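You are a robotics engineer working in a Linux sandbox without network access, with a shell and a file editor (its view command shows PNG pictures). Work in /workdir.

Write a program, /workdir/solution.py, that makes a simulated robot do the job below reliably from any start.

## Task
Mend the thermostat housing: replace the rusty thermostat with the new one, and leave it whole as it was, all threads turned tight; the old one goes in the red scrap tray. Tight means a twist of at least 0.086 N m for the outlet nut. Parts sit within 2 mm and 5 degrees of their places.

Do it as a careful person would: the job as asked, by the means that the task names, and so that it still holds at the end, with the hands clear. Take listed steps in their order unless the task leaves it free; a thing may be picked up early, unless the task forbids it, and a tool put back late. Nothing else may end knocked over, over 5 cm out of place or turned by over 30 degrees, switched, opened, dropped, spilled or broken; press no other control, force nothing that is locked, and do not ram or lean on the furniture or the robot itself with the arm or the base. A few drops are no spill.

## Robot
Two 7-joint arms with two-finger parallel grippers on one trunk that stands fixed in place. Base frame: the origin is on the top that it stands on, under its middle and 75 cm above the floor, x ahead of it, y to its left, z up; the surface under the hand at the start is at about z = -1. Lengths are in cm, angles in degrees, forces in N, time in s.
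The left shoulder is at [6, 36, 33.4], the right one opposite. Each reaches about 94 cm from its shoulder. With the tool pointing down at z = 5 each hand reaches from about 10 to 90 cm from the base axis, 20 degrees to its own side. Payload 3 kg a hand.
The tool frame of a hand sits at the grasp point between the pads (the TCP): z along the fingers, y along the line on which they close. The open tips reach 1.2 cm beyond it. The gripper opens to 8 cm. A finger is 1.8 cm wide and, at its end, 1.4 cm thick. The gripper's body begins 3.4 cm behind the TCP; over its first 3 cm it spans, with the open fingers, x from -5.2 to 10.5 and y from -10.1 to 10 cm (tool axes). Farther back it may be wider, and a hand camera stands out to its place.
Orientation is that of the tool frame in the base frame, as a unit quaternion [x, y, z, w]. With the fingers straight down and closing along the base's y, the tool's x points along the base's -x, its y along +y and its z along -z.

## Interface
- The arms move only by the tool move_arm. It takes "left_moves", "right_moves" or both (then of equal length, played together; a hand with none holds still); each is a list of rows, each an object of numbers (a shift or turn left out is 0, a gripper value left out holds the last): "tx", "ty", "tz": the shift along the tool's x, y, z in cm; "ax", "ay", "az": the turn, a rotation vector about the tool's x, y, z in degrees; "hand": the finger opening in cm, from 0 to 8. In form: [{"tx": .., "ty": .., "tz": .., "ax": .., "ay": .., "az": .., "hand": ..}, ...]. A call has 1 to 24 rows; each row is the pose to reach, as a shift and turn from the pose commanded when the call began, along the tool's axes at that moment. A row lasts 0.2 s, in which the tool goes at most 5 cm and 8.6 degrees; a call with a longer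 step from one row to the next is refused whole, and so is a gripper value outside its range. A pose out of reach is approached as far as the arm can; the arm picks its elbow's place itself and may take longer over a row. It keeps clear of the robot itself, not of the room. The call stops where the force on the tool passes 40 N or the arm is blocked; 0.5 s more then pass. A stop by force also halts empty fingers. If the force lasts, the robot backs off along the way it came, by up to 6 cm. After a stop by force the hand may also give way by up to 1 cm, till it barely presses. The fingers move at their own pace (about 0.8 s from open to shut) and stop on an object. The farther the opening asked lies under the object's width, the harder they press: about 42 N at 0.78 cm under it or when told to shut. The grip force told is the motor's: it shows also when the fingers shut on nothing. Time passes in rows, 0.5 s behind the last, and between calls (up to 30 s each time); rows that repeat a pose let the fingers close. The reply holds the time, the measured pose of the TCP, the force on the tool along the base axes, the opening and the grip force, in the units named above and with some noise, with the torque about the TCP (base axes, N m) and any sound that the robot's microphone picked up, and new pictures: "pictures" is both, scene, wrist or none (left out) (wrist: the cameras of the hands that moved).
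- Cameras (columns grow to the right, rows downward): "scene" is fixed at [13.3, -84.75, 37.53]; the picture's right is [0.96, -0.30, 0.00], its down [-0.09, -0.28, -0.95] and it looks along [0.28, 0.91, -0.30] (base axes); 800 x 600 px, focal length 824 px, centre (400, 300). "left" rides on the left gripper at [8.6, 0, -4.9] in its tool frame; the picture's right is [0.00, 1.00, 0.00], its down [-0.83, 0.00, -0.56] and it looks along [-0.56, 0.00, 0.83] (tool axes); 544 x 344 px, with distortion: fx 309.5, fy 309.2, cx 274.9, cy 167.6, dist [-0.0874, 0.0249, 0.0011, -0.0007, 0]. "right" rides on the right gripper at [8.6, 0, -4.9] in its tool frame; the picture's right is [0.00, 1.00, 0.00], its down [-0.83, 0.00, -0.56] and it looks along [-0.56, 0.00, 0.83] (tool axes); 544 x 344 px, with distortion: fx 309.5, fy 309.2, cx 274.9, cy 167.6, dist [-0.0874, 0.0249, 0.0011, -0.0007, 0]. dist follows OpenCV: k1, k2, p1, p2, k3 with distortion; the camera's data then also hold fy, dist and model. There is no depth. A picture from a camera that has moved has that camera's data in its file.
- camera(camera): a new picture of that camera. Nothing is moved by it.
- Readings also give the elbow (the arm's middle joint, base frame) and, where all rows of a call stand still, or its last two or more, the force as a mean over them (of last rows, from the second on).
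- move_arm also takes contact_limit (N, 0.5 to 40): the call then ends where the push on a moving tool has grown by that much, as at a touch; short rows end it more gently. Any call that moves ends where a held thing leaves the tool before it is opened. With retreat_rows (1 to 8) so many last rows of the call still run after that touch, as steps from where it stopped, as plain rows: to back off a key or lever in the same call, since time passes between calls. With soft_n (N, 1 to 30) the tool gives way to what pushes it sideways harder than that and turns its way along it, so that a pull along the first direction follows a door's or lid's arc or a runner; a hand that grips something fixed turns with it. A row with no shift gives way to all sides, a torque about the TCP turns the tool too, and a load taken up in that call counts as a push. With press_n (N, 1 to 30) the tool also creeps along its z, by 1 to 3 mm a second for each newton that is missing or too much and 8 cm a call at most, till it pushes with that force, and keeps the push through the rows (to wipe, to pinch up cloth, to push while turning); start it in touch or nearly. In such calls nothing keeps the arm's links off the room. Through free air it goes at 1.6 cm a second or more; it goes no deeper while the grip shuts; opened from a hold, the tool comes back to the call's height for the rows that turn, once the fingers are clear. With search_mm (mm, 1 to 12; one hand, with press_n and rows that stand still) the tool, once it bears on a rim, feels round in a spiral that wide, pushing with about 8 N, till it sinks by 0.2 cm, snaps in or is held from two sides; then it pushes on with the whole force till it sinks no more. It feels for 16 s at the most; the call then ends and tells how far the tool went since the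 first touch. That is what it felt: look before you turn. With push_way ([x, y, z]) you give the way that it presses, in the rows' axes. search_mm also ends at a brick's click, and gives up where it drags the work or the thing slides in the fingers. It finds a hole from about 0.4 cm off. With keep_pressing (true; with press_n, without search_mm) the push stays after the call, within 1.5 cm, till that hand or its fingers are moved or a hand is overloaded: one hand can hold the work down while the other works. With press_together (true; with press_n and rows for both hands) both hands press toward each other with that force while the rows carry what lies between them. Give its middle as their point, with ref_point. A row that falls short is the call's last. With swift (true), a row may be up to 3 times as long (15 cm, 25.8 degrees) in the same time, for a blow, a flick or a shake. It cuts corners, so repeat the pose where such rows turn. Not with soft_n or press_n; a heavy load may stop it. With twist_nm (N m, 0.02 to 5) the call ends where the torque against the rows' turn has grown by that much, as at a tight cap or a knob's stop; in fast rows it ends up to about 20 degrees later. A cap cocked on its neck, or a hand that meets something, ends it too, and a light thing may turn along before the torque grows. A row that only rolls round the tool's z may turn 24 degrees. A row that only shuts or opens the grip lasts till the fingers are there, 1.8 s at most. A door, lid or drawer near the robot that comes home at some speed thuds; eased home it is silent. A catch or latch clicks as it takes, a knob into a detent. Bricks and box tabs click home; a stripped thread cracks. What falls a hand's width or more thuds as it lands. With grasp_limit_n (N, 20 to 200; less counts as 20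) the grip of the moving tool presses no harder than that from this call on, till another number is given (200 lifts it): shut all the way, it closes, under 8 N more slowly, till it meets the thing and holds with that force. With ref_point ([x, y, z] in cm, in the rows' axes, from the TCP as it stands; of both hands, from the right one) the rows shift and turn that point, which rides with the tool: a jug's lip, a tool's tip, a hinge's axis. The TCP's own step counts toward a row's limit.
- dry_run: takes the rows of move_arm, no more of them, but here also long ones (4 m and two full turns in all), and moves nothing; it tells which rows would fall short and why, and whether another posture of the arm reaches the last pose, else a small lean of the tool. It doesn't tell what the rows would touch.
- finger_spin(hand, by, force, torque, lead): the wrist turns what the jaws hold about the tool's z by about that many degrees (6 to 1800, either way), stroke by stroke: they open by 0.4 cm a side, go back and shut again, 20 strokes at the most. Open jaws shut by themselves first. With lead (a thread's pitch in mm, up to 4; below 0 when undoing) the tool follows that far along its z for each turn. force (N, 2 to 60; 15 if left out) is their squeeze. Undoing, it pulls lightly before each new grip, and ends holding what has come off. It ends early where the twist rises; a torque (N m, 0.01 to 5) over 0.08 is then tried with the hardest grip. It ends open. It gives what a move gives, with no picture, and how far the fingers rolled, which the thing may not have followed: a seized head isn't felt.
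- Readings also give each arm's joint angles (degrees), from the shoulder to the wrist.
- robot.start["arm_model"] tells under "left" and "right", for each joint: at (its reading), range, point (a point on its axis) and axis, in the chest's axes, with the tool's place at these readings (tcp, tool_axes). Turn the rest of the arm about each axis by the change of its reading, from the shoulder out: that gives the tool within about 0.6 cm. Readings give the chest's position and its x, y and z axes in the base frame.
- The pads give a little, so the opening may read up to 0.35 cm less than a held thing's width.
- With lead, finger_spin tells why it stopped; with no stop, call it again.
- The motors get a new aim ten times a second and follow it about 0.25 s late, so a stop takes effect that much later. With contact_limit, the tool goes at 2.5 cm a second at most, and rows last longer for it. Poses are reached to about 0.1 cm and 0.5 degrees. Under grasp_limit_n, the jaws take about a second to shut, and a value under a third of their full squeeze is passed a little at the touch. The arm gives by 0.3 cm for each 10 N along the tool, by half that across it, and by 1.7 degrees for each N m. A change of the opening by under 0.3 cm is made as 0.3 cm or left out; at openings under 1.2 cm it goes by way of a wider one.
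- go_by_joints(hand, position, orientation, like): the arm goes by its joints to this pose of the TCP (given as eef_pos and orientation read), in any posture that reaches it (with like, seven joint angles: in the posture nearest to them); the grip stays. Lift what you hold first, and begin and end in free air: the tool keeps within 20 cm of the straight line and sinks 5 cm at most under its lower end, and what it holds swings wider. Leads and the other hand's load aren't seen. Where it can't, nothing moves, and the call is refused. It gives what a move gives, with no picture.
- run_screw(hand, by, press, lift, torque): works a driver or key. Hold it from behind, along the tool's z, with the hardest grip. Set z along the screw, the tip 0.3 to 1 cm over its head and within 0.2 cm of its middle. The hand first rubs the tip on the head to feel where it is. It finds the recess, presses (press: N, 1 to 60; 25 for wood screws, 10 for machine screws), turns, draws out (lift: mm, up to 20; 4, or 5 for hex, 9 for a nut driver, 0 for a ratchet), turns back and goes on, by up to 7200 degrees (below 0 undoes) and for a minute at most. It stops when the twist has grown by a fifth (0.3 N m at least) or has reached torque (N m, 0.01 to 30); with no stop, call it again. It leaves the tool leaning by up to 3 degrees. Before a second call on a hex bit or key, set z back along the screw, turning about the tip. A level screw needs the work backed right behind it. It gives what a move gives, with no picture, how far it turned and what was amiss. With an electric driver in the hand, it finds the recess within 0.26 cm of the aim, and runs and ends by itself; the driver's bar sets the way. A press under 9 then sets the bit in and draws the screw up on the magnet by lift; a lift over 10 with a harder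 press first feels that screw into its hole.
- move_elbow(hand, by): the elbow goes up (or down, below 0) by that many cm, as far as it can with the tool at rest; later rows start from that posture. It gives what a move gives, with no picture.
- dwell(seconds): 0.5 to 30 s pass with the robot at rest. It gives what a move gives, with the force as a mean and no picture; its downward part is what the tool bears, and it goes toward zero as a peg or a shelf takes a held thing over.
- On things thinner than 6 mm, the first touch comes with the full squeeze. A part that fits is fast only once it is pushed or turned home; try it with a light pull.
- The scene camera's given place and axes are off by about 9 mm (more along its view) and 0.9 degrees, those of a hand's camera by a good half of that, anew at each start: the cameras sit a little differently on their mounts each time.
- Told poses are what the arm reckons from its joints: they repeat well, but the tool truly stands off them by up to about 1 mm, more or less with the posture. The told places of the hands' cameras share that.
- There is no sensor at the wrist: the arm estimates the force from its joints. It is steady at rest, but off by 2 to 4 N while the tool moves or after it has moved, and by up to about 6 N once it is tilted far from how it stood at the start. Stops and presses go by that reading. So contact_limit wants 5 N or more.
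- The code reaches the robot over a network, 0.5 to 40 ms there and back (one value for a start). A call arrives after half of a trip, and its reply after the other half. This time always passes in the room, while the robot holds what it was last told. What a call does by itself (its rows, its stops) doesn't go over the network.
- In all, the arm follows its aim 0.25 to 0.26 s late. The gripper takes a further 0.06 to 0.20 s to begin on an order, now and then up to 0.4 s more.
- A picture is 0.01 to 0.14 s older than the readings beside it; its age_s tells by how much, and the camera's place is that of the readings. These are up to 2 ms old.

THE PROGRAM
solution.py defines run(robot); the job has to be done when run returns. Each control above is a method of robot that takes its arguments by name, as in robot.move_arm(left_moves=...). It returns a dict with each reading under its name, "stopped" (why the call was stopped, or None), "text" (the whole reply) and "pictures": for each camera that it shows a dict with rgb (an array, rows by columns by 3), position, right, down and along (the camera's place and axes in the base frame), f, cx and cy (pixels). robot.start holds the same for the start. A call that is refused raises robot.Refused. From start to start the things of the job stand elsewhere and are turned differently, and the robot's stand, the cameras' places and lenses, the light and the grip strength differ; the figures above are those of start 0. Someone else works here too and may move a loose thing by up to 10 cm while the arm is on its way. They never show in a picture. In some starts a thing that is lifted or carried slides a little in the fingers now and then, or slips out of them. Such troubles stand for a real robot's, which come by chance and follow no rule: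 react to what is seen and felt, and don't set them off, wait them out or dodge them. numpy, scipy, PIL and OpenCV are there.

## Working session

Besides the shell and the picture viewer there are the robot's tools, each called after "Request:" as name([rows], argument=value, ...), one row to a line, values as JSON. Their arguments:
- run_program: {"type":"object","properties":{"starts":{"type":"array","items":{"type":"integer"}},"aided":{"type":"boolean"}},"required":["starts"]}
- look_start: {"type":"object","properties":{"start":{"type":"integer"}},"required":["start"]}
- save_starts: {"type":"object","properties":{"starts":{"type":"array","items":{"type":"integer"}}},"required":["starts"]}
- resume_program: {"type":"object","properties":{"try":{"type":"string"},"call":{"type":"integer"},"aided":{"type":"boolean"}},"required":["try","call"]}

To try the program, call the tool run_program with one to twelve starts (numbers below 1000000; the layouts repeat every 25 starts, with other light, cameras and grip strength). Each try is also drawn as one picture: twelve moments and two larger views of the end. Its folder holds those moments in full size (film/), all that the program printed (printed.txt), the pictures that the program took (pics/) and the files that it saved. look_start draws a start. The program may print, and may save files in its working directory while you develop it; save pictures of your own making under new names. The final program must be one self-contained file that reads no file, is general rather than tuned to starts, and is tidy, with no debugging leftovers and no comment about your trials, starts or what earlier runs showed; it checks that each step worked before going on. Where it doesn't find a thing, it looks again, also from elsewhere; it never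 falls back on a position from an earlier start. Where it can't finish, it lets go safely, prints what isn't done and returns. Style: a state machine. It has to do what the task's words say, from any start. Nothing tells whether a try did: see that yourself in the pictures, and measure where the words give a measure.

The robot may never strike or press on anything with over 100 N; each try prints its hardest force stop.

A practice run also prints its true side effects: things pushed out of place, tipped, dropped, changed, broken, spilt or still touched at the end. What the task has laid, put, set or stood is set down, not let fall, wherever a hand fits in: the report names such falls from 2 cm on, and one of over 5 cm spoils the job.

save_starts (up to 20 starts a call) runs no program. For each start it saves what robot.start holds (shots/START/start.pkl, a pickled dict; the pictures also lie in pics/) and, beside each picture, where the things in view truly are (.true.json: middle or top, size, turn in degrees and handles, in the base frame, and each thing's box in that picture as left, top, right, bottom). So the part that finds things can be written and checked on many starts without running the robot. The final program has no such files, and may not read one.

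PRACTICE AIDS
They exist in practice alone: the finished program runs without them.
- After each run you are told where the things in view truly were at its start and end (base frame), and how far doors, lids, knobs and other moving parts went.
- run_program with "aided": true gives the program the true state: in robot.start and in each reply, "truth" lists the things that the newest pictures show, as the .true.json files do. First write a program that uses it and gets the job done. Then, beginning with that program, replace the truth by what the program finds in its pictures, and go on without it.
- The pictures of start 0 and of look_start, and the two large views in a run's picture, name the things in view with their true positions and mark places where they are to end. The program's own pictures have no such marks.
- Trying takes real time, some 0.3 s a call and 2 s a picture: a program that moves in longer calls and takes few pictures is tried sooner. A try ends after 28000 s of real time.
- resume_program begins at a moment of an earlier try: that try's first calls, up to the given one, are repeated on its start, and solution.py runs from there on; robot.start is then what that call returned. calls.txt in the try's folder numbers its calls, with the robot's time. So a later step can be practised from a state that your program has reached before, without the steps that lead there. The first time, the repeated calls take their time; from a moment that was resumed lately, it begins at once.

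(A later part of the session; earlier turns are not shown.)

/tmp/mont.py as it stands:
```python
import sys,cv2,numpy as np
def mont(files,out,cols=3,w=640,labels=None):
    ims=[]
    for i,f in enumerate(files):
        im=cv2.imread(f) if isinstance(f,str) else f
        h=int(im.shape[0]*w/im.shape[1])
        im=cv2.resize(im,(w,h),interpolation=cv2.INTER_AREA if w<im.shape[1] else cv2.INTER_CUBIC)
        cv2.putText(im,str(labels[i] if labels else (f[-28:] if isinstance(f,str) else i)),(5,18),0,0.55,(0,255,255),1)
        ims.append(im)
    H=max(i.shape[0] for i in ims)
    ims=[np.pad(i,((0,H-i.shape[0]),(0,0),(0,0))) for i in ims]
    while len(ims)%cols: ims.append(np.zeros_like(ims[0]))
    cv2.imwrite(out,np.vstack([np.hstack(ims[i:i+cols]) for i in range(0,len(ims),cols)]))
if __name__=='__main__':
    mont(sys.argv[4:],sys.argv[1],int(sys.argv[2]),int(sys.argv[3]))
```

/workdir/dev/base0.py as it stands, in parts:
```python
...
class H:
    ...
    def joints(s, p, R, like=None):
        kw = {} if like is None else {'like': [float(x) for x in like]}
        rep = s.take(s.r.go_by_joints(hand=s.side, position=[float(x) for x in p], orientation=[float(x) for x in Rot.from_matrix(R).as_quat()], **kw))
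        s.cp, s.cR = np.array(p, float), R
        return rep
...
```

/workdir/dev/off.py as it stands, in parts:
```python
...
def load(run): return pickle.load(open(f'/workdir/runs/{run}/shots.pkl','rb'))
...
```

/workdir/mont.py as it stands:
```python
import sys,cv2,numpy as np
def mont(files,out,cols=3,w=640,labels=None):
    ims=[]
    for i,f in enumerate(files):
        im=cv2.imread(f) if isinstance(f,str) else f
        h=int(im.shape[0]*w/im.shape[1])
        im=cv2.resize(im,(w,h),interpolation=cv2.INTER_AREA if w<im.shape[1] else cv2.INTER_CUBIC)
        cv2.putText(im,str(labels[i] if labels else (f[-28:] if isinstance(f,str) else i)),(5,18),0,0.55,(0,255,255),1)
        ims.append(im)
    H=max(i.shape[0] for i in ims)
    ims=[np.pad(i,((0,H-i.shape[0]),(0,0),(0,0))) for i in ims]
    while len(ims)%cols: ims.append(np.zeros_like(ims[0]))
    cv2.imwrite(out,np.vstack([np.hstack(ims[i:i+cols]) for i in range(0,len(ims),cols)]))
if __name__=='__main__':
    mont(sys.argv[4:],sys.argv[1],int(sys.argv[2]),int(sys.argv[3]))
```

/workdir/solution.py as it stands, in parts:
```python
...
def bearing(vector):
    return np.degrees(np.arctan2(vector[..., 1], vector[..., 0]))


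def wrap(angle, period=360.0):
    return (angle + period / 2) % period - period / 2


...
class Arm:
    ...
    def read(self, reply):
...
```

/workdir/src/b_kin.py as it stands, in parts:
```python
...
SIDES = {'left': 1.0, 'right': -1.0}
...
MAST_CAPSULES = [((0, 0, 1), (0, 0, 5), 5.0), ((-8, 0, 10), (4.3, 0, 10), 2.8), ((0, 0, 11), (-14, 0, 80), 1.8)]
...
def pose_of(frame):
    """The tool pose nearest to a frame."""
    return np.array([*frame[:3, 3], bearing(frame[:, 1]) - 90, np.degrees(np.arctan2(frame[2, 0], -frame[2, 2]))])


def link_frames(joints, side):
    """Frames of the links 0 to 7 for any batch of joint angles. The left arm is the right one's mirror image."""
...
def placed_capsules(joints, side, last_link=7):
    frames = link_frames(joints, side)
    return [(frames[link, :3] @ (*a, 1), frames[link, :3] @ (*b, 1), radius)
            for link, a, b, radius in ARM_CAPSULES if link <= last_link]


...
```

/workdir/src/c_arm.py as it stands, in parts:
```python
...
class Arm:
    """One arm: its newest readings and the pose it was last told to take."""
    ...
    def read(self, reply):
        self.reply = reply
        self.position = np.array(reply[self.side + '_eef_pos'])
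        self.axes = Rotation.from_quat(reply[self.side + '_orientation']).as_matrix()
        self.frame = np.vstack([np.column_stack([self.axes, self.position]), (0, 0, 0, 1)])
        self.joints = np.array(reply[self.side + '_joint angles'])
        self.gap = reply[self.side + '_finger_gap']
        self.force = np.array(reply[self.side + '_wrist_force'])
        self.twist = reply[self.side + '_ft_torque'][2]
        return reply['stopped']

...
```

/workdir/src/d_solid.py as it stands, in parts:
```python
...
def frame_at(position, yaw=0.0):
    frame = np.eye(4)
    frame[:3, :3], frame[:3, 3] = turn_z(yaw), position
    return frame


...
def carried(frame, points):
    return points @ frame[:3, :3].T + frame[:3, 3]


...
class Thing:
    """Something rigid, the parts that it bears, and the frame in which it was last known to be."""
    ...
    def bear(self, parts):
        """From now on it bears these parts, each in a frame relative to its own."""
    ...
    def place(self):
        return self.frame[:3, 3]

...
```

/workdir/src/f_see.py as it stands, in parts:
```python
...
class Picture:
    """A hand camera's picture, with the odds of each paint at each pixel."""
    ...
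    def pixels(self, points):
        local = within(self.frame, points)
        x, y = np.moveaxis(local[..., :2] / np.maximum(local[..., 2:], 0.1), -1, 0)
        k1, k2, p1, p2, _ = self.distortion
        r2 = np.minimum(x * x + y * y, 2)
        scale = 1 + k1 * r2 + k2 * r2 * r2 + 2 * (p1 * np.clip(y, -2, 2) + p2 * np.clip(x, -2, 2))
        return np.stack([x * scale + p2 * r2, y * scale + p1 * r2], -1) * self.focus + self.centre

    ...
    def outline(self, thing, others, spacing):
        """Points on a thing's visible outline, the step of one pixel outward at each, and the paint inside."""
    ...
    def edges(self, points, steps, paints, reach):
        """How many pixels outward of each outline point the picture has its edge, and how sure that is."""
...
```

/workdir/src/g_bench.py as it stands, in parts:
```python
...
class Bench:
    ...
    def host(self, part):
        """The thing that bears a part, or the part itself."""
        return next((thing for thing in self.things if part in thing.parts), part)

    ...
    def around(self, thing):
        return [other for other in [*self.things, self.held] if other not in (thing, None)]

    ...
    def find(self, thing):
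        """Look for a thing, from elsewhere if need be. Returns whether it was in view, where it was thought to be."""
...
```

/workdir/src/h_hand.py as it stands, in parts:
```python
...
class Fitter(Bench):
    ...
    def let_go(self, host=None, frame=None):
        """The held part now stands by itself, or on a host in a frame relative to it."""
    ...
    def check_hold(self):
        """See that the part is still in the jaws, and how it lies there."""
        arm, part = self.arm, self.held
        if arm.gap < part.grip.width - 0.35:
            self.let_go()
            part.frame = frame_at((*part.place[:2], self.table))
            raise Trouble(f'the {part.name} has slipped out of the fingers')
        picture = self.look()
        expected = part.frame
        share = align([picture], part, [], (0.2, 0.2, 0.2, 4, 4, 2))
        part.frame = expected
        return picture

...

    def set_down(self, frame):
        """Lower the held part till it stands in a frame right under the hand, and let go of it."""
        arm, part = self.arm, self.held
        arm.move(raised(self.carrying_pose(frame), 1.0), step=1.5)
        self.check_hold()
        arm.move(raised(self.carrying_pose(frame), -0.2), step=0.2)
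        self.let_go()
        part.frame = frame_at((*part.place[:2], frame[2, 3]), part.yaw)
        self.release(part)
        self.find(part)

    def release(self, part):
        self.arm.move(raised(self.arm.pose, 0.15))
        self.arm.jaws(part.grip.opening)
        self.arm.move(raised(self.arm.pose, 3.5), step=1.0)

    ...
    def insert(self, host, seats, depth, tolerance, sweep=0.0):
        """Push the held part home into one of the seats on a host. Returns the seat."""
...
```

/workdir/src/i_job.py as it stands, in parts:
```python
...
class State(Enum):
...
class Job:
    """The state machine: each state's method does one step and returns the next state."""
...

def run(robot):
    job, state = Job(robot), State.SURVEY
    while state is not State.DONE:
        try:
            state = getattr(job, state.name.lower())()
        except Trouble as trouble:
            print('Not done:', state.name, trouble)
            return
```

View /workdir/view/m.png

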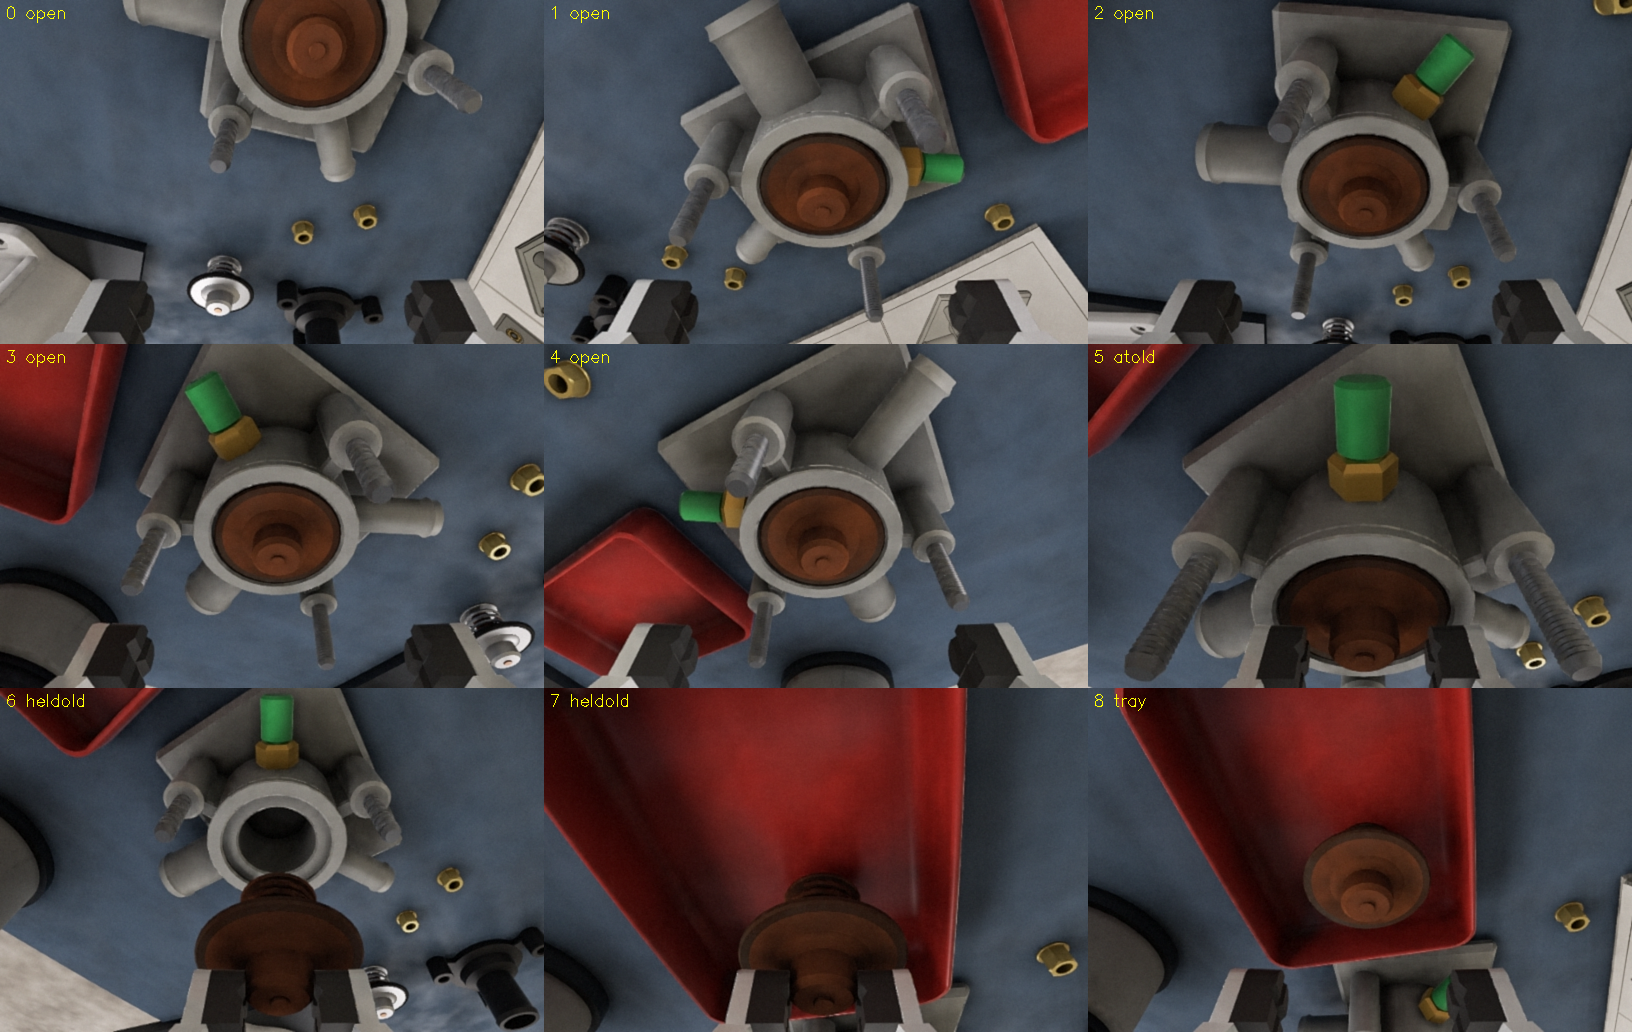

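```bash
cd /workdir; python - <<'E'
s=open('src/h_hand.py').read()
s=s.replace("def set_down(self, frame):","def set_down(self, frame, host=None):")
s=s.replace("""        self.let_go()
        part.frame = frame_at((*part.place[:2], frame[2, 3]), part.yaw)
        self.release(part)
        self.find(part)
""","""        self.let_go(host, host and np.linalg.inv(host.frame) @ frame)
        part.frame = frame
        self.release(part)
        if not host:
            self.find(part)
""")
open('src/h_hand.py','w').write(s)
E
cat > dev/log.py <<'E'


# ================================================================ development layer
import pickle, time, os, traceback, functools
cv2.setNumThreads(1)
np.set_printoptions(precision=2, suppress=True, linewidth=220)
RESUME = None
class Proxy:
    def __init__(s, robot): s.r, s.start, s.Refused, s.n, s.clock, s.truth = robot, robot.start, robot.Refused, 0, 0, []
    def __getattr__(s, name):
        def call(**kw):
            s.n += 1
            rep = getattr(s.r, name)(**kw)
            s.clock = rep.get('clock', s.clock)
            if rep.get('truth'): s.truth = rep['truth']
            if name in ('move_arm', 'go_by_joints'):
                ex = ' | '.join(l for l in rep['text'].split('\n') if not l.startswith(('clock', 'left', 'right', 'chest')))
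                if rep['stopped'] or 'sound' in ex.lower() or 'hear' in ex.lower(): say('!!', name, ex[:300])
            if name == 'dry_run' and 'fall short' in rep['text']: say('dry:', rep['text'][:160].replace('\n', ' '))
            return rep
        return call
P = None; DEPTH = 0; LOOKS = []
def say(*a): print(f'{P.n:4d} {P.clock:6.0f}', ' ' * DEPTH, *[round(float(x), 2) if isinstance(x, float) else x for x in a], flush=True)
NAMES = {'housing': 'thermostat housing', 'outlet': 'water outlet', 'nut': 'outlet nut', 'scrap tray': 'red scrap tray'}
def truth_of(thing, frame=None):
    frame = thing.frame if frame is None else frame
    T = [np.array([*t.get('centre', t.get('top')), t['yaw'], t.get('tilt', 0)]) for t in P.truth if t['name'] == NAMES.get(thing.name, thing.name)]
    if not T: return ''
    t = min(T, key=lambda t: np.linalg.norm(t[:3] - frame[:3, 3]))
    mid = {'housing': (-.63, -.43, 4.2), 'outlet': (1.25, 0, 3), 'nut': (0, 0, .55), 'scrap tray': (0, 0, 1.5), 'leaflet': (9.65, 0, 13.25)}.get(thing.name, (0, 0, 2.08))
    return f'err {carried(frame, np.array(mid)) - t[:3]} {wrap(bearing(frame[:, 0]) - t[3] - 90, thing.period):.1f} tilt {t[4]:.0f}'
def trace(cls, name, after=None, before=None):
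    f = getattr(cls, name) if cls else globals()[name]
    @functools.wraps(f)
    def g(*a, **k):
        global DEPTH
        if before: say(name, *before(*a, **k))
        DEPTH += 1
        try: r = f(*a, **k)
        except Trouble as e:
            if not getattr(e, 'told', 0): e.told = 1; say('TROUBLE in', name, e)
            raise
        finally: DEPTH -= 1
        if after:
            out = after(r, *a, **k)
            if out is not None: say(name, *out)
        return r
    if cls: setattr(cls, name, g)
    else: globals()[name] = g
LAST = {}
def _al(r, pics, thing, *a, **k): LAST['share'], LAST['frame'] = r, thing.frame
trace(None, 'align', _al)
trace(None, 'spot', lambda r, p, t, *a, **k: (t.name, r, t.place, t.yaw, t.lean, truth_of(t)))
trace(None, 'seat_camera', lambda r, p: (p[0].arm.side, p[0].arm.mount[:3]))
def _look(r, b, *a):
    LOOKS.append(dict(n=P.n, side=r.arm.side, frame=r.arm.frame, gap=r.arm.gap, mount=r.arm.mount, colour=r.arm.table_colour, truth=P.truth, joints=[x.joints for x in b.arms],
                      things=[(t.name, t.frame, [(q.name, f) for q, f in t.parts.items()]) for t in b.around(None)], held=bool(b.held)))
trace(Bench, 'look', _look)
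trace(Bench, 'sees', lambda r, b, t, p: (t.name, r, LAST['share'], t.place, t.yaw, truth_of(t)))
def _rate(r, *a, **k): LAST['cost'] = r[0]
trace(Bench, 'rate', _rate)
trace(Bench, 'approach', lambda r, b, tasks, *a, **k: (b.arm.side, b.arm.pose, 'cost', LAST['cost'][r], 'q', b.arm.joints.round()))
trace(Bench, 'take_up', before=lambda b, arm: (arm.side,))
trace(Bench, 'calibrate', lambda r, b, t: (LAST['share'], b.arm.mount[:3], np.degrees(b.arm.mount[3:]), t.place, truth_of(t)))
trace(Arm, 'settle', lambda r, a, pose, tol: (a.position - pose[:3], wrap(pose_of(a.frame) - pose)[3:], 'F', a.force))
trace(Fitter, 'grasp', lambda r, b, part: (part.name, b.arm.gap, b.arm.reply[b.arm.side + '_grasp_force'], b.hold[:3, 3], 'F', b.arm.force))
def _hold(r, b):
    f = np.linalg.inv(b.arm.frame) @ LAST['frame']
    return (b.held.name, LAST['share'], 'gap', b.arm.gap, 'fit', f[:3, 3], Rotation.from_matrix(f[:3, :3] @ b.hold[:3, :3].T).as_rotvec(degrees=True).round(1), 'hold', b.hold[:3, 3], truth_of(b.held))
trace(Fitter, 'check_hold', _hold)
def _move(r, a, *path, **k):
    if k.get('step', 9) <= 0.2: return (a.position - a.pose[:3], 'F', a.force, a.gap)
trace(Arm, 'move', _move)
def _play(r, a, poses, openings=None, **k):
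    if len(poses) == 1 and openings is None: LAST.setdefault('steps', []).append(f'{a.gap:.2f}/{a.twist:.2f}')
trace(Arm, 'play', _play)
def _pt(r, j, way):
    n = Thing('nut', NUT, j.bench.arm.frame @ NUT_IN_JAWS, 60)
    return (way, r, *LAST.pop('steps', [])[-7:], truth_of(n), '| H', truth_of(j.housing))
trace(Job, 'press_and_turn', _pt)
class Saver(pickle.Pickler):
    def persistent_id(s, o): return 'robot' if o is P else o.__name__ if isinstance(o, type) and globals().get(o.__name__) is o and o.__name__ != 'Counter' else None
class Loader(pickle.Unpickler):
    def persistent_load(s, i): return P if i == 'robot' else globals()[i]
def _state(state):
    def before(job):
        with open(f'ck{P.n}.pkl', 'wb') as f: Saver(f).dump((job, state.name))
        pickle.dump(LOOKS, open('looks.pkl', 'wb'))
        return ('=========', f'cpu {time.process_time():.0f}')
    return before
for _s in State:
    if hasattr(Job, _s.name.lower()): trace(Job, _s.name.lower(), before=_state(_s))
_run = run
def run(robot):
    global P
    P = Proxy(robot)
    try:
        if RESUME:
            P.n = RESUME[1]
            job, name = Loader(open(f'/workdir/runs/{RESUME[0]}/ck{RESUME[1]}.pkl', 'rb')).load()
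            job.work(State[name])
        else: _run(P)
    except Exception: print(traceback.format_exc()[-1500:])
    pickle.dump(LOOKS, open('looks.pkl', 'wb'))
    say('END')
_print = print
def print(*a, flush=False):
    with open('log.txt', 'a') as f: _print(*a, file=f)
    if not flush: _print(*a)
E
python - <<'E'
s=open('/workdir/src/i_job.py').read()
s=s[:s.index("\n\ndef run(robot):")]+'''
    def work(self, state):
        while state is not State.DONE:
            try:
                state = getattr(self, state.name.lower())()
            except Trouble as trouble:
                print('Not done:', state.name, trouble)
                return


def run(robot):
    Job(robot).work(State.SURVEY)
'''
open('/workdir/src/i_job.py','w').write(s)
E
cat > build.sh <<'E'
#!/bin/bash
# build.sh [final | RUN CALL]
cd /workdir
if [ "$1" = final ]; then cat src/*.py > solution.py
else cat src/*.py dev/log.py > solution.py
  [ -n "$2" ] && sed -i "s/^RESUME = None/RESUME = ('$1', $2)/" solution.py
fi
python -c "exec(open('solution.py').read())" && wc -l solution.py
E
chmod +x build.sh; ./build.sh
```

```text
1400 solution.py
```

Request:
run_program(starts=[0,3], aided=true)

```text
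start 0: the program ran to its end; ended at 468 s after 207 calls; force stops 0; side effects: th nut2 is still touched; picture: runs/020_start0/film.png
truly, at the start (base frame, cm): thermostat housing middle [20.7, -6.7, 3.2], turned -86.0 degrees; new thermostat middle [22.6, -26.7, 1.1], turned 70.0 degrees; water outlet middle [22.5, -6.2, 7.2], turned -86.0 degrees; outlet nut middle [26.3, -5.9, 6.8], turned -86.0 degrees; outlet nut middle [18.5, -2.1, 6.8], turned -86.0 degrees; outlet nut middle [19.1, -10.7, 6.8], turned -86.0 degrees; scrap top [17.3, 9.8, -0.6], turned -78.0 degrees; leaflet middle [49.9, -9.6, 12.3], turned -67.0 degrees
truly, at the end (base frame, cm): thermostat housing middle [24.4, -5.6, 3.2], turned -83.0 degrees; new thermostat middle [22.6, -26.7, 1.1], turned 70.0 degrees; water outlet middle [26.3, -4.9, 7.2], turned -83.0 degrees; outlet nut middle [32.2, -20.1, -0.4], turned -42.0 degrees; outlet nut middle [33.0, 15.1, -0.4], turned 5.0 degrees; outlet nut middle [23.1, -9.7, 8.8], turned -70.0 degrees; scrap top [17.3, 9.8, -0.6], turned -78.0 degrees; red scrap tray middle [17.3, 9.8, 0.5], turned -78.0 degrees; leaflet middle [49.9, -9.6, 12.3], turned -67.0 degrees
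Not done: UNDO_NUT no hand gets there

start 3: the program ran to its end; ended at 560 s after 299 calls; force stops 0; side effects: none; picture: runs/020_start3/film.png
truly, at the start (base frame, cm): thermostat housing middle [11.6, 15.7, 3.5], turned -48.0 degrees; new thermostat middle [16.4, -3.9, 1.4], turned -3.0 degrees; water outlet middle [12.7, 17.3, 7.5], turned -48.0 degrees; outlet nut middle [15.5, 19.8, 7.0], turned -48.0 degrees; outlet nut middle [12.8, 11.6, 7.0], turned -48.0 degrees; scrap top [25.7, 36.3, -0.3], turned -96.0 degrees; leaflet middle [51.0, 16.9, 12.6], turned -84.0 degrees; red scrap tray middle [25.7, 36.3, 0.8], turned -96.0 degrees
truly, at the end (base frame, cm): thermostat housing middle [20.9, 14.2, 3.5], turned -44.0 degrees; new thermostat middle [16.4, -3.9, 1.4], turned -3.0 degrees; water outlet middle [38.9, -14.1, 2.3], turned -43.0 degrees; outlet nut middle [31.9, 5.1, -0.1], turned -109.0 degrees; outlet nut middle [29.9, -3.0, -0.1], turned 43.0 degrees; outlet nut middle [32.1, -9.1, -0.1], turned 42.0 degrees; rusty thermostat middle [34.1, 10.0, 1.4], turned -44.0 degrees; scrap top [25.7, 36.3, -0.3], turned -96.0 degrees; leaflet middle [51.0, 16.9, 12.6], turned -84.0 degrees; red scrap tray middle [25.7, 36.3, 0.8], turned -96.0 degrees
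Not done: SCRAP_OLD no grip gets the rusty thermostat to the scrap tray
```

```bash
cd /workdir; cut -c1-200 runs/020_start0/log.txt | head -64; tail -5 runs/020_start0/log.txt| cut -c1-200; tail -2 runs/020_start0/calls.txt; ls runs/020_start0/pics | head -8
```

```text
   0      0  survey ========= cpu 0
   7      7   seat_camera left [-0.1 -0.1  0.6]
  14     15   seat_camera right [ 0.4  -0.4  -0.75]
  14     15   spot housing 0.28 [21.55 -5.86 -0.62] 3.68 0.0 err [0.25 0.37 0.38] -0.3 tilt 0
  14     15   spot scrap tray 0.6 [17.85 10.37 -0.59] 102.03 0.0 
  14     15   spot leaflet 0.36 [ 41.43 -13.5    0.03] 23.06 0.0 err [ 0.41 -0.12  0.98] 0.1 tilt 0
  14     15   spot new thermostat 0.48 [ 22.71 -26.39  -0.87] -2.13 0.0 err [0.11 0.31 0.11] -0.1 tilt 0
  14     15  calibrate ========= cpu 3
  14     15   take_up left
  19     29    approach left [ 20.13  -1.96  13.38 -70.     0.  ] cost 228.12 q [ 62.  -1.   7. 155.   0.  26.  -1.]
  21     30     spot housing 0.39 [21.28 -6.13 -1.01] 3.99 0.0 err [-0.02  0.1  -0.01] -0.0 tilt 0
  21     30    sees housing True 0.65 [21.28 -6.13 -1.01] 3.99 err [-0.02  0.1  -0.01] -0.0 tilt 0
  24     33    approach left [  22.7    -2.23   12.99 -110.      0.  ] cost 2.56 q [ 60.   1.   7. 153.  -0.  26. -43.]
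  26     34    sees housing True 0.71 [21.29 -6.16 -1.01] 3.96 err [-0.01  0.07 -0.01] -0.0 tilt 0
  29     38    approach left [  21.69   -6.23   12.99 -190.      0.  ] cost 7.48 q [  56.    6.   13.  147.   -3.   28. -118.]
  31     39    sees housing True 0.82 [21.28 -6.23 -1.01] 4.06 err [-0.01 -0.   -0.01] 0.1 tilt 0
  31     39   calibrate 0.74 [-0.04 -0.05  0.66] [ 0.11 -0.32  0.23] [21.23 -6.19 -1.05] err [-0.07  0.04 -0.05] -0.3 tilt 0
  31     39  make_room ========= cpu 5
  34     43   approach left [  21.23   -6.19   12.65 -196.28    0.  ] cost 0.15 q [  56.    6.   14.  148.   -4.   27. -123.]
  35     43   sees housing True 0.85 [21.25 -6.2  -1.05] 3.58 err [-0.05  0.03 -0.05] -0.4 tilt 0
  37     44   sees housing True 0.83 [21.26 -6.22 -1.05] 3.71 err [-0.04  0.01 -0.05] -0.3 tilt 0
  39     46   settle [ 0.01  0.05 -0.03] [-0.15  0.05] F [0.7 0.  2.3]
  41     49   settle [0.01 0.02 0.06] [-0.15  0.05] F [ 0.2 -0.4  1. ]
  42     50   grasp housing 3.18 41.9 [-0.02  0.    9.94] F [ 0.8 -0.8  0.1]
  44     52   check_hold housing 0.84 gap 3.18 fit [-0.03  0.08  9.95] [ 0.1  0.1 -0. ] hold [-0.02  0.    9.94] err [-0.06  0.14  0.01] -0.3 tilt 0
  47     55   approach left [  24.99   -5.08   14.02 -196.43    0.05] cost 0.28 q [  55.    4.   10.  146.   -2.   30. -130.]
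  49     56   check_hold housing 0.85 gap 3.18 fit [-0.05  0.1   9.9 ] [ 0.1  0.1 -0. ] hold [-0.02  0.    9.94] err [0.01 0.08 0.01] -0.3 tilt 0
  50     58   move [-0.02 -0.05  0.19] F [-1.3 -0.2  0.4] 3.18
  54     60   sees housing True 0.86 [24.98 -5.07 -1.05] 3.59 err [-0.02  0.06 -0.05] -0.4 tilt 0
  54     60  undo_nut ========= cpu 8
  57     63   approach left [  29.97   -4.76   12.65 -206.41    0.  ] cost 0.92 q [  49.    9.   10.  143.   -4.   29. -144.]
  58     63   sees housing True 0.68 [24.9  -5.1  -1.05] 3.57 err [-0.1   0.04 -0.05] -0.4 tilt 0
  60     64   sees housing True 0.69 [24.91 -5.08 -1.05] 3.6 err [-0.1   0.05 -0.05] -0.4 tilt 0
  61     65   settle [ 0.03 -0.01  0.04] [-0.09 -0.08] F [1.7 0.  2. ]
  63     67   settle [ 0.01  0.03 -0.02] [-0.09 -0.08] F [-0.4  1.4  3. ]
  65     69    move [0.01 0.02 0.43] F [-2.2  4.8 12.6] 1.44
  74     77   press_and_turn 1 False 1.42/0.12 1.36/0.11 1.26/0.07 1.26/-0.01 1.26/0.08 1.26/0.06 1.26/0.08 err [-0.09  0.04 -0.11] 0.0 tilt 0 | H err [-0.1   0.05 -0.05] -0.4 tilt 0
  90    178   sees housing True 0.55 [25.07 -5.06 -1.05] 4.6 err [-0.03  0.06 -0.05] -0.4 tilt 0
  91    179   move [ 0.01  0.02 -0.09] F [-1.  -0.1  0.9] 1.24
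  92    180   grasp nut 1.24 41.9 [0.15 0.   2.51] F [-1.2 -0.1  0.9]
  94    181   check_hold nut 0.81 gap 1.24 fit [0.05 0.01 1.48] [-0.1 -1.   0.1] hold [0.  0.  1.5] err [-0.2  -0.03 -0.07] 0.6 tilt 0
  97    186   approach left [  32.    -20.     12.72 -191.39    0.  ] cost 7.71 q [  62.   28.    3.  112.   -2.   40. -125.]
  99    188   check_hold nut 0.91 gap 1.24 fit [-0.1   0.    1.57] [-0.4  2.8  0.1] hold [0.  0.  1.5] err [-0.19  0.07 -0.15] 0.5 tilt 0
 100    190   move [-0.02 -0.04  0.19] F [-1.1  0.5  8.4] 1.24
 104    193   sees nut True 0.84 [ 32.1  -20.05  -1.05] 168.24 err [-0.1   0.05 -0.1 ] 0.2 tilt 0
 104    193  undo_nut ========= cpu 10
 107    198   approach left [ 22.23  -0.95  12.65 -85.4    0.  ] cost 2.7 q [ 73.   0.  -7. 156.   0.  24. -20.]
 108    198   sees housing True 0.63 [25.05 -5.1  -1.05] 4.5 err [-0.04  0.02 -0.05] -0.5 tilt 0
 110    199   sees housing True 0.54 [25.07 -5.07 -1.05] 4.34 err [-0.02  0.06 -0.05] -0.7 tilt 0
 111    200   settle [ 0.05 -0.02 -0.07] [0.12 0.09] F [ 1.1 -0.8  1.9]
 113    202   settle [ 0.06  0.01 -0.04] [0.12 0.09] F [ 0.9 -0.6  0.5]
 115    204    move [0.05 0.01 0.41] F [-0.7  2.6 12.6] 1.44
 124    212   press_and_turn 1 False 1.42/0.04 1.36/0.22 1.26/0.14 1.26/0.07 1.26/0.06 1.26/0.07 1.26/0.11 err [-0.01 -0.02 -0.14] -0.2 tilt 0 | H err [-0.02  0.06 -0.05] 0.3 tilt 0
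 140    313   sees housing True 0.67 [25.13 -5.04 -1.05] 5.03 err [ 0.04 -0.03 -0.05] -1.0 tilt 0
 141    314   move [ 0.06 -0.01 -0.06] F [ 0.5 -0.2  1.5] 1.24
 142    315   grasp nut 1.24 42.7 [0.05 0.   2.53] F [ 0.5 -0.3  1.5]
 144    316   check_hold nut 0.93 gap 1.24 fit [ 0.03 -0.01  1.53] [-0.1  0.2 -0.1] hold [0.  0.  1.5] err [ 0.04 -0.05 -0.06] -0.5 tilt 0
 147    320   approach left [ 33.    15.    12.71 -25.54   0.  ] cost 6.19 q [ 71. -10. -38. 166. -17.  23.  24.]
 149    322   check_hold nut 0.98 gap 1.24 fit [-0.01 -0.01  1.53] [-0.8  0.2 -0.2] hold [0.  0.  1.5] err [ 0.01  0.01 -0.03] -0.5 tilt 0
 150    324   move [0.04 0.05 0.26] F [-2.4  0.2  8.1] 1.24
 154    327   sees nut True 0.86 [33.05 15.01 -1.05] -25.12 err [ 0.05 -0.09 -0.1 ] -0.1 tilt 0
 154    327  undo_nut ========= cpu 13
 158    335   approach left [  23.02   -9.58   12.65 -144.97    0.  ] cost 229.18 q [117.  16. -45. 139.  21.  31. -90.]
 159    335   sees housing True 0.69 [25.07 -5.06 -1.05] 5.09 err [-0.02 -0.04 -0.05] -0.9 tilt 0
 206    466    dry: left hand would fall short: row 7 (row 7: the arm would meet the robot's body; short by 0.0 cm and 56.0 degrees; no clear posture reaches the last pose from her
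 207    466    dry: left hand would fall short: row 6, 7 (row 6: the arm would meet the robot's body; short by 11.5 cm and 0.0 degrees; no clear posture reaches the last pose from 
 207    466    TROUBLE in approach no hand gets there
Not done: UNDO_NUT no hand gets there
 207    466  END
206 468.2 s dry_run
207 468.2 s dry_run
000_left.json
000_left.png
000_right.json
000_right.png
000_scene.json
000_scene.png
003_left.json
003_left.png
```

```bash
cd /workdir; sed -n '65,90p' runs/020_start0/log.txt | cut -c1-150; echo; grep -v "sees .* True\|settle\|move \[" runs/020_start3/log.txt | cut -c1-170 | sed -n '8,70p'
```

```text
 161    336   sees housing True 0.6 [25.15 -5.03 -1.05] 5.31 err [ 0.06 -0.02 -0.05] -0.7 tilt 0
 162    337   settle [-0.   -0.04 -0.1 ] [-0.4   0.36] F [-0.4 -0.5  1.3]
 164    339   settle [ 0.02  0.02 -0.11] [-0.4   0.36] F [-0.5 -0.5  1.1]
 166    341    move [0.01 0.06 0.39] F [-2.3  4.8 18.4] 1.44
 175    349   press_and_turn 1 False 1.44/0.02 1.44/0.02 1.44/-0.04 1.44/0.12 1.44/-0.02 1.44/0.08 1.44/0.07 err [-0.03  0.1  -0.15] -29.2 tilt 0 | H 
 191    447   sees housing True 0.52 [25.14 -5.01 -1.05] 6.69 err [ 0.06  0.09 -0.05] -0.3 tilt 0
 192    448   move [-0.02  0.02 -0.31] F [ 0.6  0.3 -5.8] 1.24
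 193    450   move [-0.06 -0.05 -0.11] F [-1.1 -3.8  0.7] 1.24
 199    464   sees housing True 0.5 [25.07 -5.02 -1.05] 6.77 err [-0.01  0.08 -0.05] -0.2 tilt 0
 200    465   move [-0.05  0.   -0.07] F [ 0.1 -0.8  0.2] 1.36
 201    466   grasp nut 1.36 42.1 [-0.08  0.    2.56] F [-0.1 -0.9  0.1]
 203    466   check_hold nut 0.53 gap 1.36 fit [-0.15 -0.03  1.58] [-0.1  4.9  0.1] hold [0.  0.  1.5] err [-0.03  0.15 -0.11] 15.3 tilt 0
 204    466    dry: left hand would fall short: row 6, 7 (row 6: the arm would meet the robot's body; short by 11.1 cm and 0.0 degrees; no clear postu
 205    466    dry: left hand would fall short: row 7 (row 7: the arm would meet the robot's body; short by 0.0 cm and 11.0 degrees; no clear posture 
 206    466    dry: left hand would fall short: row 7 (row 7: the arm would meet the robot's body; short by 0.0 cm and 56.0 degrees; no clear posture 
 207    466    dry: left hand would fall short: row 6, 7 (row 6: the arm would meet the robot's body; short by 11.5 cm and 0.0 degrees; no clear postu
 207    466    TROUBLE in approach no hand gets there
Not done: UNDO_NUT no hand gets there
 207    466  END

  14     16  calibrate ========= cpu 3
  14     16   take_up right
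  19     31    approach right [11.25 16.28 13.45 70.    0.  ] cost 229.59 q [ 68.  15.  16. 132.  -8.  33.  20.]
  24     35    approach right [ 11.88  16.11  13.45 110.     0.  ] cost 229.17 q [ 63.  16.  20. 132. -10.  33. -20.]
  29     39    approach right [ 15.86  17.16  13.45 190.     0.  ] cost 228.31 q [ 49.  19.  30. 129. -16.  36. -99.]
  31     40   calibrate 0.77 [ 0.2  -0.47  0.92] [ 0.09 -0.27 -0.12] [11.83 16.51 -0.67] err [0.05 0.07 0.03] -0.2 tilt 0
  31     40  make_room ========= cpu 4
  34     45   approach right [ 11.83  16.51  13.03 161.78   0.  ] cost 2.4 q [ 56.  17.  27. 132. -14.  33. -68.]
  42     51   grasp housing 3.25 30.5 [ 0.    0.   10.03] F [0.3 0.5 2.1]
  44     52   check_hold housing 0.85 gap 3.25 fit [-0.02 -0.05 10.  ] [ 0.3 -0.1  0.2] hold [ 0.    0.   10.03] err [-0.    0.05  0.08] -0.3 tilt 0
  47     54   approach right [ 20.99  14.96  14.6  161.84  -0.04] cost 1.16 q [ 47.  16.  26. 131. -12.  35. -80.]
  49     55   check_hold housing 0.86 gap 3.25 fit [-0.05 -0.05 10.05] [ 0.3 -0.1  0.1] hold [ 0.    0.   10.03] err [-0.01  0.01  0.11] -0.3 tilt 0
  54     60  undo_nut ========= cpu 7
  57     62   approach right [ 24.71  18.35  13.03 191.77   0.  ] cost 1.15 q [  44.   24.   27.  122.  -18.   38. -109.]
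  74     78   press_and_turn 1 False 1.43/0.14 1.35/0.24 1.27/0.08 1.27/-0.01 1.27/-0.05 1.27/0.15 1.27/-0.02 err [-0.    0.23  0.01] 0.6 tilt 0 | H err [-0.01  0.07  0.0
  92    182   grasp nut 1.25 30.0 [-0.06  0.    2.57] F [0.3 0.7 0.3]
  94    183   check_hold nut 0.97 gap 1.25 fit [-0.09 -0.03  1.52] [ 0.3  0.1 -0.2] hold [0.  0.  1.5] err [0.03 0.08 0.09] 0.9 tilt 0
  97    188   approach right [ 32.     5.    13.03 161.86   0.  ] cost 4.68 q [ 28.  12.  28. 140. -11.  30. -96.]
  99    190   check_hold nut 0.77 gap 1.25 fit [-0.06 -0.05  1.43] [-0.3  0.7 -0.1] hold [0.  0.  1.5] err [ 0.15 -0.02  0.12] 1.1 tilt 1
 104    195  undo_nut ========= cpu 10
 107    198   approach right [ 16.25  16.34  13.03 133.16   0.  ] cost 2.38 q [ 50.  18.  28. 130. -16.  34. -42.]
 125    214   press_and_turn 1 False 1.42/0.07 1.35/0.11 1.27/0.00 1.27/-0.06 1.27/-0.11 1.27/0.04 1.27/0.00 err [-0.14  0.04 -0.03] -0.4 tilt 0 | H err [-0.16  0.04  0.0
 143    315   grasp nut 1.25 29.9 [-0.03  0.    2.5 ] F [ 1.4 -0.3 -0.3]
 145    316   check_hold nut 0.84 gap 1.25 fit [-0.08  0.    1.47] [-1.8 -0.6  0.1] hold [0.  0.  1.5] err [ 0.09  0.04 -0.03] -0.0 tilt 0
 148    321   approach right [ 30.    -3.    13.14 192.97   0.  ] cost 3.55 q [  17.   -0.   37.  155.    0.   25. -139.]
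 150    323   check_hold nut 0.81 gap 1.25 fit [-0.05 -0.05  1.47] [-0.2  0.2 -0.1] hold [0.  0.  1.5] err [0.03 0.02 0.03] 0.2 tilt 0
 155    328  undo_nut ========= cpu 12
 158    333   approach right [22.35 10.23 13.03 75.47  0.  ] cost 2.47 q [ 37.  13.  32. 139. -14.  31.   5.]
 175    348   press_and_turn 1 False 1.43/0.09 1.35/0.03 1.27/0.03 1.27/-0.01 1.27/-0.13 1.27/0.11 1.27/0.10 err [-0.11  0.12  0.02] -0.7 tilt 0 | H err [-0.04  0.2   0.0
 191    449    spot housing 0.04 [20.94 14.77 -0.59] -140.45 0.0 err [0.25 1.31 0.11] 173.6 tilt 0
 191    449   sees housing False 0.06 [21.   15.05 -0.67] 45.64 err [-0.04  0.1   0.03] -0.4 tilt 0
 194    452   approach right [ 26.65   8.31  23.33 130.     0.  ] cost 2.08 q [ 15.  -4.  50. 137.   4.  45. -68.]
 197    454   grasp nut 1.25 29.8 [-4.04  0.   16.98] F [ 1.2  0.7 -0.3]
 199    454   check_hold nut 0.0 gap 1.25 fit [0.  0.  1.5] [ 0.  0. -0.] hold [0.  0.  1.5] err [-0.12  0.17  0.01] -1.8 tilt 1
 202    459   approach right [ 32.    -9.    13.11 130.2    0.  ] cost 1.53 q [  9.  -6.  40. 161.  10.  24. -91.]
 204    461   check_hold nut 0.72 gap 1.25 fit [-0.04 -0.05  1.51] [0.7 0.9 0. ] hold [0.  0.  1.5] err [-0.1   0.08  0.03] -1.8 tilt 1
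 209    466  undo_nut ========= cpu 15
 209    466  remove_outlet ========= cpu 15
 212    470   approach right [ 20.97  14.9   13.03 126.52   0.  ] cost 0.98 q [ 27.  23.  45. 130. -28.  37. -33.]
 219    476   grasp outlet 3.21 30.2 [-0.03  0.    4.7 ] F [0.6 0.9 2.8]
 221    477   check_hold outlet 0.84 gap 3.21 fit [-0.01  0.01  4.69] [-0.1 -0.   0.2] hold [-0.03  0.    4.7 ] err [-0.01  0.09  0.01] 0.6 tilt 0
 224    483   approach right [ 38.   -15.02  13.45 126.41   0.2 ] cost 1.14 q [ -6.  -6.  41. 160.   8.  25. -99.]
 226    484   check_hold outlet 0.8 gap 3.21 fit [ 0.01 -0.01  4.71] [ 0.  -0.1  0.2] hold [-0.03  0.    4.7 ] err [0.03 0.08 0.04] 0.6 tilt 0
 231    489  scrap_old ========= cpu 17
 234    494   approach right [ 20.94  14.95  10.13 126.59   0.  ] cost 228.95 q [ 31.  27.  40. 130. -32.  34. -30.]
 241    498   grasp rusty thermostat 1.99 30.0 [-0.04  0.    4.3 ] F [0.4 0.8 2. ]
 243    501   check_hold rusty thermostat 0.51 gap 1.99 fit [ 0.04 -0.06  4.18] [ 0.7  0.4 -0.1] hold [-0.04  0.    4.3 ] err [0.03 0.02 0.05] 0.2 tilt 0
 246    505   approach right [ 34.     9.97  13.04 126.41   0.15] cost 0.68 q [ 16.  23.  42. 129. -26.  36. -50.]
 248    507   check_hold rusty thermostat 0.67 gap 1.99 fit [-0.04  0.01  4.31] [-0.1  0.7 -0. ] hold [-0.04  0.    4.3 ] err [-0.03 -0.02  0.04] 0.2 tilt 0
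 256    516   approach right [ 34.    10.08  10.13 126.12  15.  ] cost 8.09 q [ 30.  27.  32. 122. -39.  48. -36.]
 264    522   grasp rusty thermostat 1.99 30.2 [-1.13  0.    4.37] F [1.  1.2 1.8]
 266    525   check_hold rusty thermostat 0.73 gap 1.99 fit [-1.06 -0.01  4.39] [0.2 0.7 0.1] hold [-1.13  0.    4.37] err [-0.04  0.03  0.05] 0.1 tilt 0
 269    529   approach right [ 33.96  10.02  13.14 126.33  14.95] cost 0.24 q [ 29.  23.  34. 123. -36.  50. -39.]
 271    530   check_hold rusty thermostat 0.59 gap 1.99 fit [-1.05 -0.03  4.41] [0.3 0.8 0. ] hold [-1.13  0.    4.37] err [-0.01  0.02  0.08] 0.1 tilt 0
 279    540   approach right [ 34.02  10.03  10.13 125.79  15.  ] cost 8.02 q [ 29.  27.  33. 122. -40.  48. -35.]
 287    546   grasp rusty thermostat 1.99 29.6 [-1.17  0.    4.32] F [0.7 0.8 1.6]
 289    549   check_hold rusty thermostat 0.63 gap 1.99 fit [-1.14 -0.02  4.29] [-0.1  0.8  0. ] hold [-1.17  0.    4.32] err [-0.03  0.02  0.01] -0.3 tilt 0
 292    552   approach right [ 34.     9.98  13.18 125.91  15.  ] cost 0.24 q [ 28.  23.  35. 123. -36.  50. -38.]
 294    554   check_hold rusty thermostat 0.61 gap 1.99 fit [-1.12 -0.    4.33] [ 0.3  0.9 -0.1] hold [-1.17  0.    4.32] err [-0.01  0.04  0.05] -0.3 tilt 0
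 299    560   TROUBLE in scrap_old no grip gets the rusty thermostat to the scrap tray
Not done: SCRAP_OLD no grip gets the rusty thermostat to the scrap tray
 299    560  END
```

View /workdir/runs/020_start0/film.png

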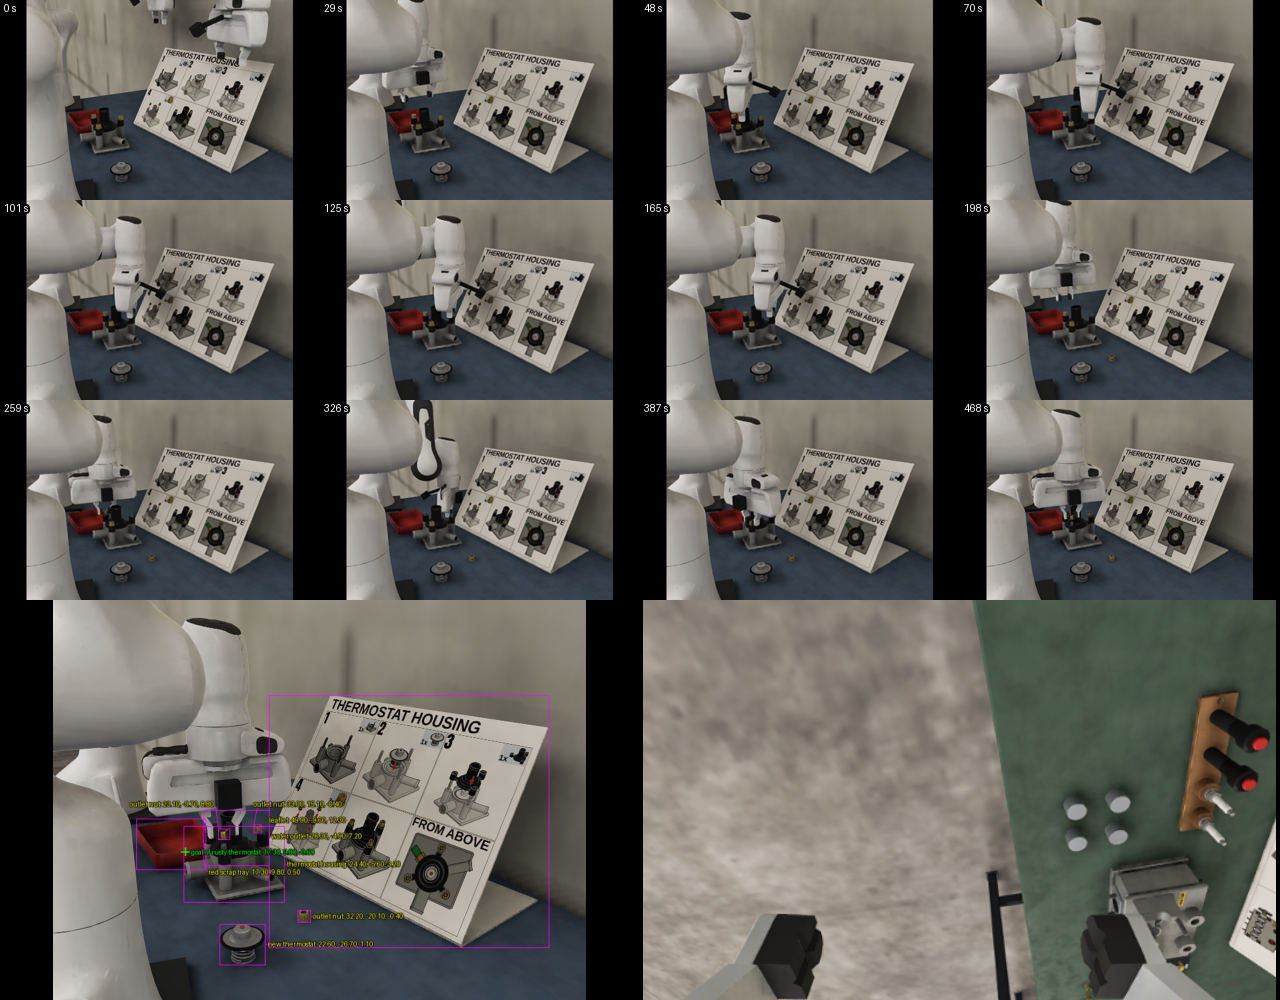

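```bash
cd /workdir; cat > dev/off.py <<'E'
import pickle, sys, time, glob, json
sys.path.insert(0,'/workdir')
from mont import mont
for _f in sorted(glob.glob('/workdir/src/*.py')): exec(compile(open(_f).read(),_f,'exec'))
np.set_printoptions(precision=2,suppress=True,linewidth=200)
class FakeRobot:
    class Refused(Exception): pass
    def __init__(s):
        s.start={'stopped':None}
        for side in SIDES:
            T=link_frames(READY,side)[7]
            s.start.update({side+'_eef_pos':T[:3,3],side+'_orientation':Rotation.from_matrix(T[:3,:3]).as_quat(),side+'_joint angles':READY,side+'_finger_gap':8,side+'_wrist_force':[0,0,0],side+'_ft_torque':[0,0,0]})
def run_dir(run): return sorted(glob.glob(f'/workdir/runs/{run}'))[-1]
def looks(run): return pickle.load(open(run_dir(run)+'/looks.pkl','rb'))
def fresh(name):
    J=Job(FakeRobot()); t=next(t for t in [J.housing,J.outlet,J.old,J.new,J.tray,J.leaflet,*J.nuts] if t.name==name); t.bear({}); return t
def look(run,n):
    l=min(looks(run),key=lambda l:abs(l['n']-n)); f=f"{run_dir(run)}/pics/{l['n']:03d}_{l['side']}"
    shot=json.load(open(f+'.json')); shot['rgb']=cv2.imread(f+'.png')[...,::-1]
    arm=Arm(FakeRobot(),l['side']); arm.frame,arm.gap,arm.mount,arm.table_colour=l['frame'],l['gap'],l['mount'],l['colour']
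    body=MAST_CAPSULES+[c for q,s in zip(l['joints'],SIDES) for c in placed_capsules(q,s,3 if s==l['side'] else 7)]
    T=[]
    for name,fr,parts in l['things']:
        t=fresh(name); t.frame=fr; t.bear({fresh(a):b for a,b in parts})
        if fr is not None: T.append(t)
    return Picture(shot,arm,body),T,l
class Loader(pickle.Unpickler):
    def persistent_load(s,i): return FakeRobot() if i=='robot' else globals()[i]
def ck(run,n): return Loader(open(f'{run_dir(run)}/ck{n}.pkl','rb')).load()[0]
COL=dict(table=(160,80,20),grey=(170,170,170),black=(20,20,20),brass=(0,220,255),rust=(20,70,140),green=(0,200,0),red=(0,0,220))
def classes(p): return np.uint8(sum(p.odds[k][...,None]*np.array(COL[k]) for k in COL))
def draw(p,things,k=1.5,reach=3):
    im=cv2.resize(np.uint8(np.clip((p.rgb[...,::-1]/255)**0.8*255,0,255)),None,fx=k,fy=k,interpolation=cv2.INTER_CUBIC)
    A=[*things,p.fingers]
    for t in A:
        pts,st,pa=p.outline(t,[o for o in A if o is not t],4.0)
        if len(pts):
            m,s=p.edges(pts,st,pa,reach)
            for u,mi,si in zip(p.pixels(pts),m,s):
                cv2.circle(im,tuple(np.int32(np.round(((u+.5)*k-.5)*8))),10 if k>1.5 else 6,(0,255,0) if si>.15 and abs(mi)<1.2 else (0,0,255) if si>.15 else (255,0,255),-1,cv2.LINE_AA,3)
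    return im
E
cat > dev/v.py <<'E'
# v.py cols width run:n[c|r] ...
exec(open('/workdir/dev/off.py').read())
ims=[];lab=[]
for a in sys.argv[3:]:
    if ':' in a: run,a=a.split(':')
    p,T,l=look(run,int(a.rstrip('cr'))); lab.append(f"{run[4:]} {l['n']}")
    ims.append(classes(p) if a[-1]=='c' else np.uint8(p.rgb[...,::-1]).copy() if a[-1]=='r' else draw(p,T,int(sys.argv[2])/544))
    if a[-1]=='c': print(l['n'],l['colour'],p.arm.table_colour)
mont(ims,'/workdir/view/m.png',int(sys.argv[1]),int(sys.argv[2]),lab)
E
python dev/v.py 3 544 020_start3:191 191c 161c 020_start0:191 191c 203
```

```text
Traceback (most recent call last):
  File "/workdir/dev/v.py", line 6, in <module>
    p,T,l=look(run,int(a.rstrip('cr'))); lab.append(f"{run[4:]} {l['n']}")
          ~~~~^^^^^^^^^^^^^^^^^^^^^^^^^
  File "<string>", line 19, in look
FileNotFoundError: [Errno 2] No such file or directory: '/workdir/runs/020_start3/pics/191_right.json'
```

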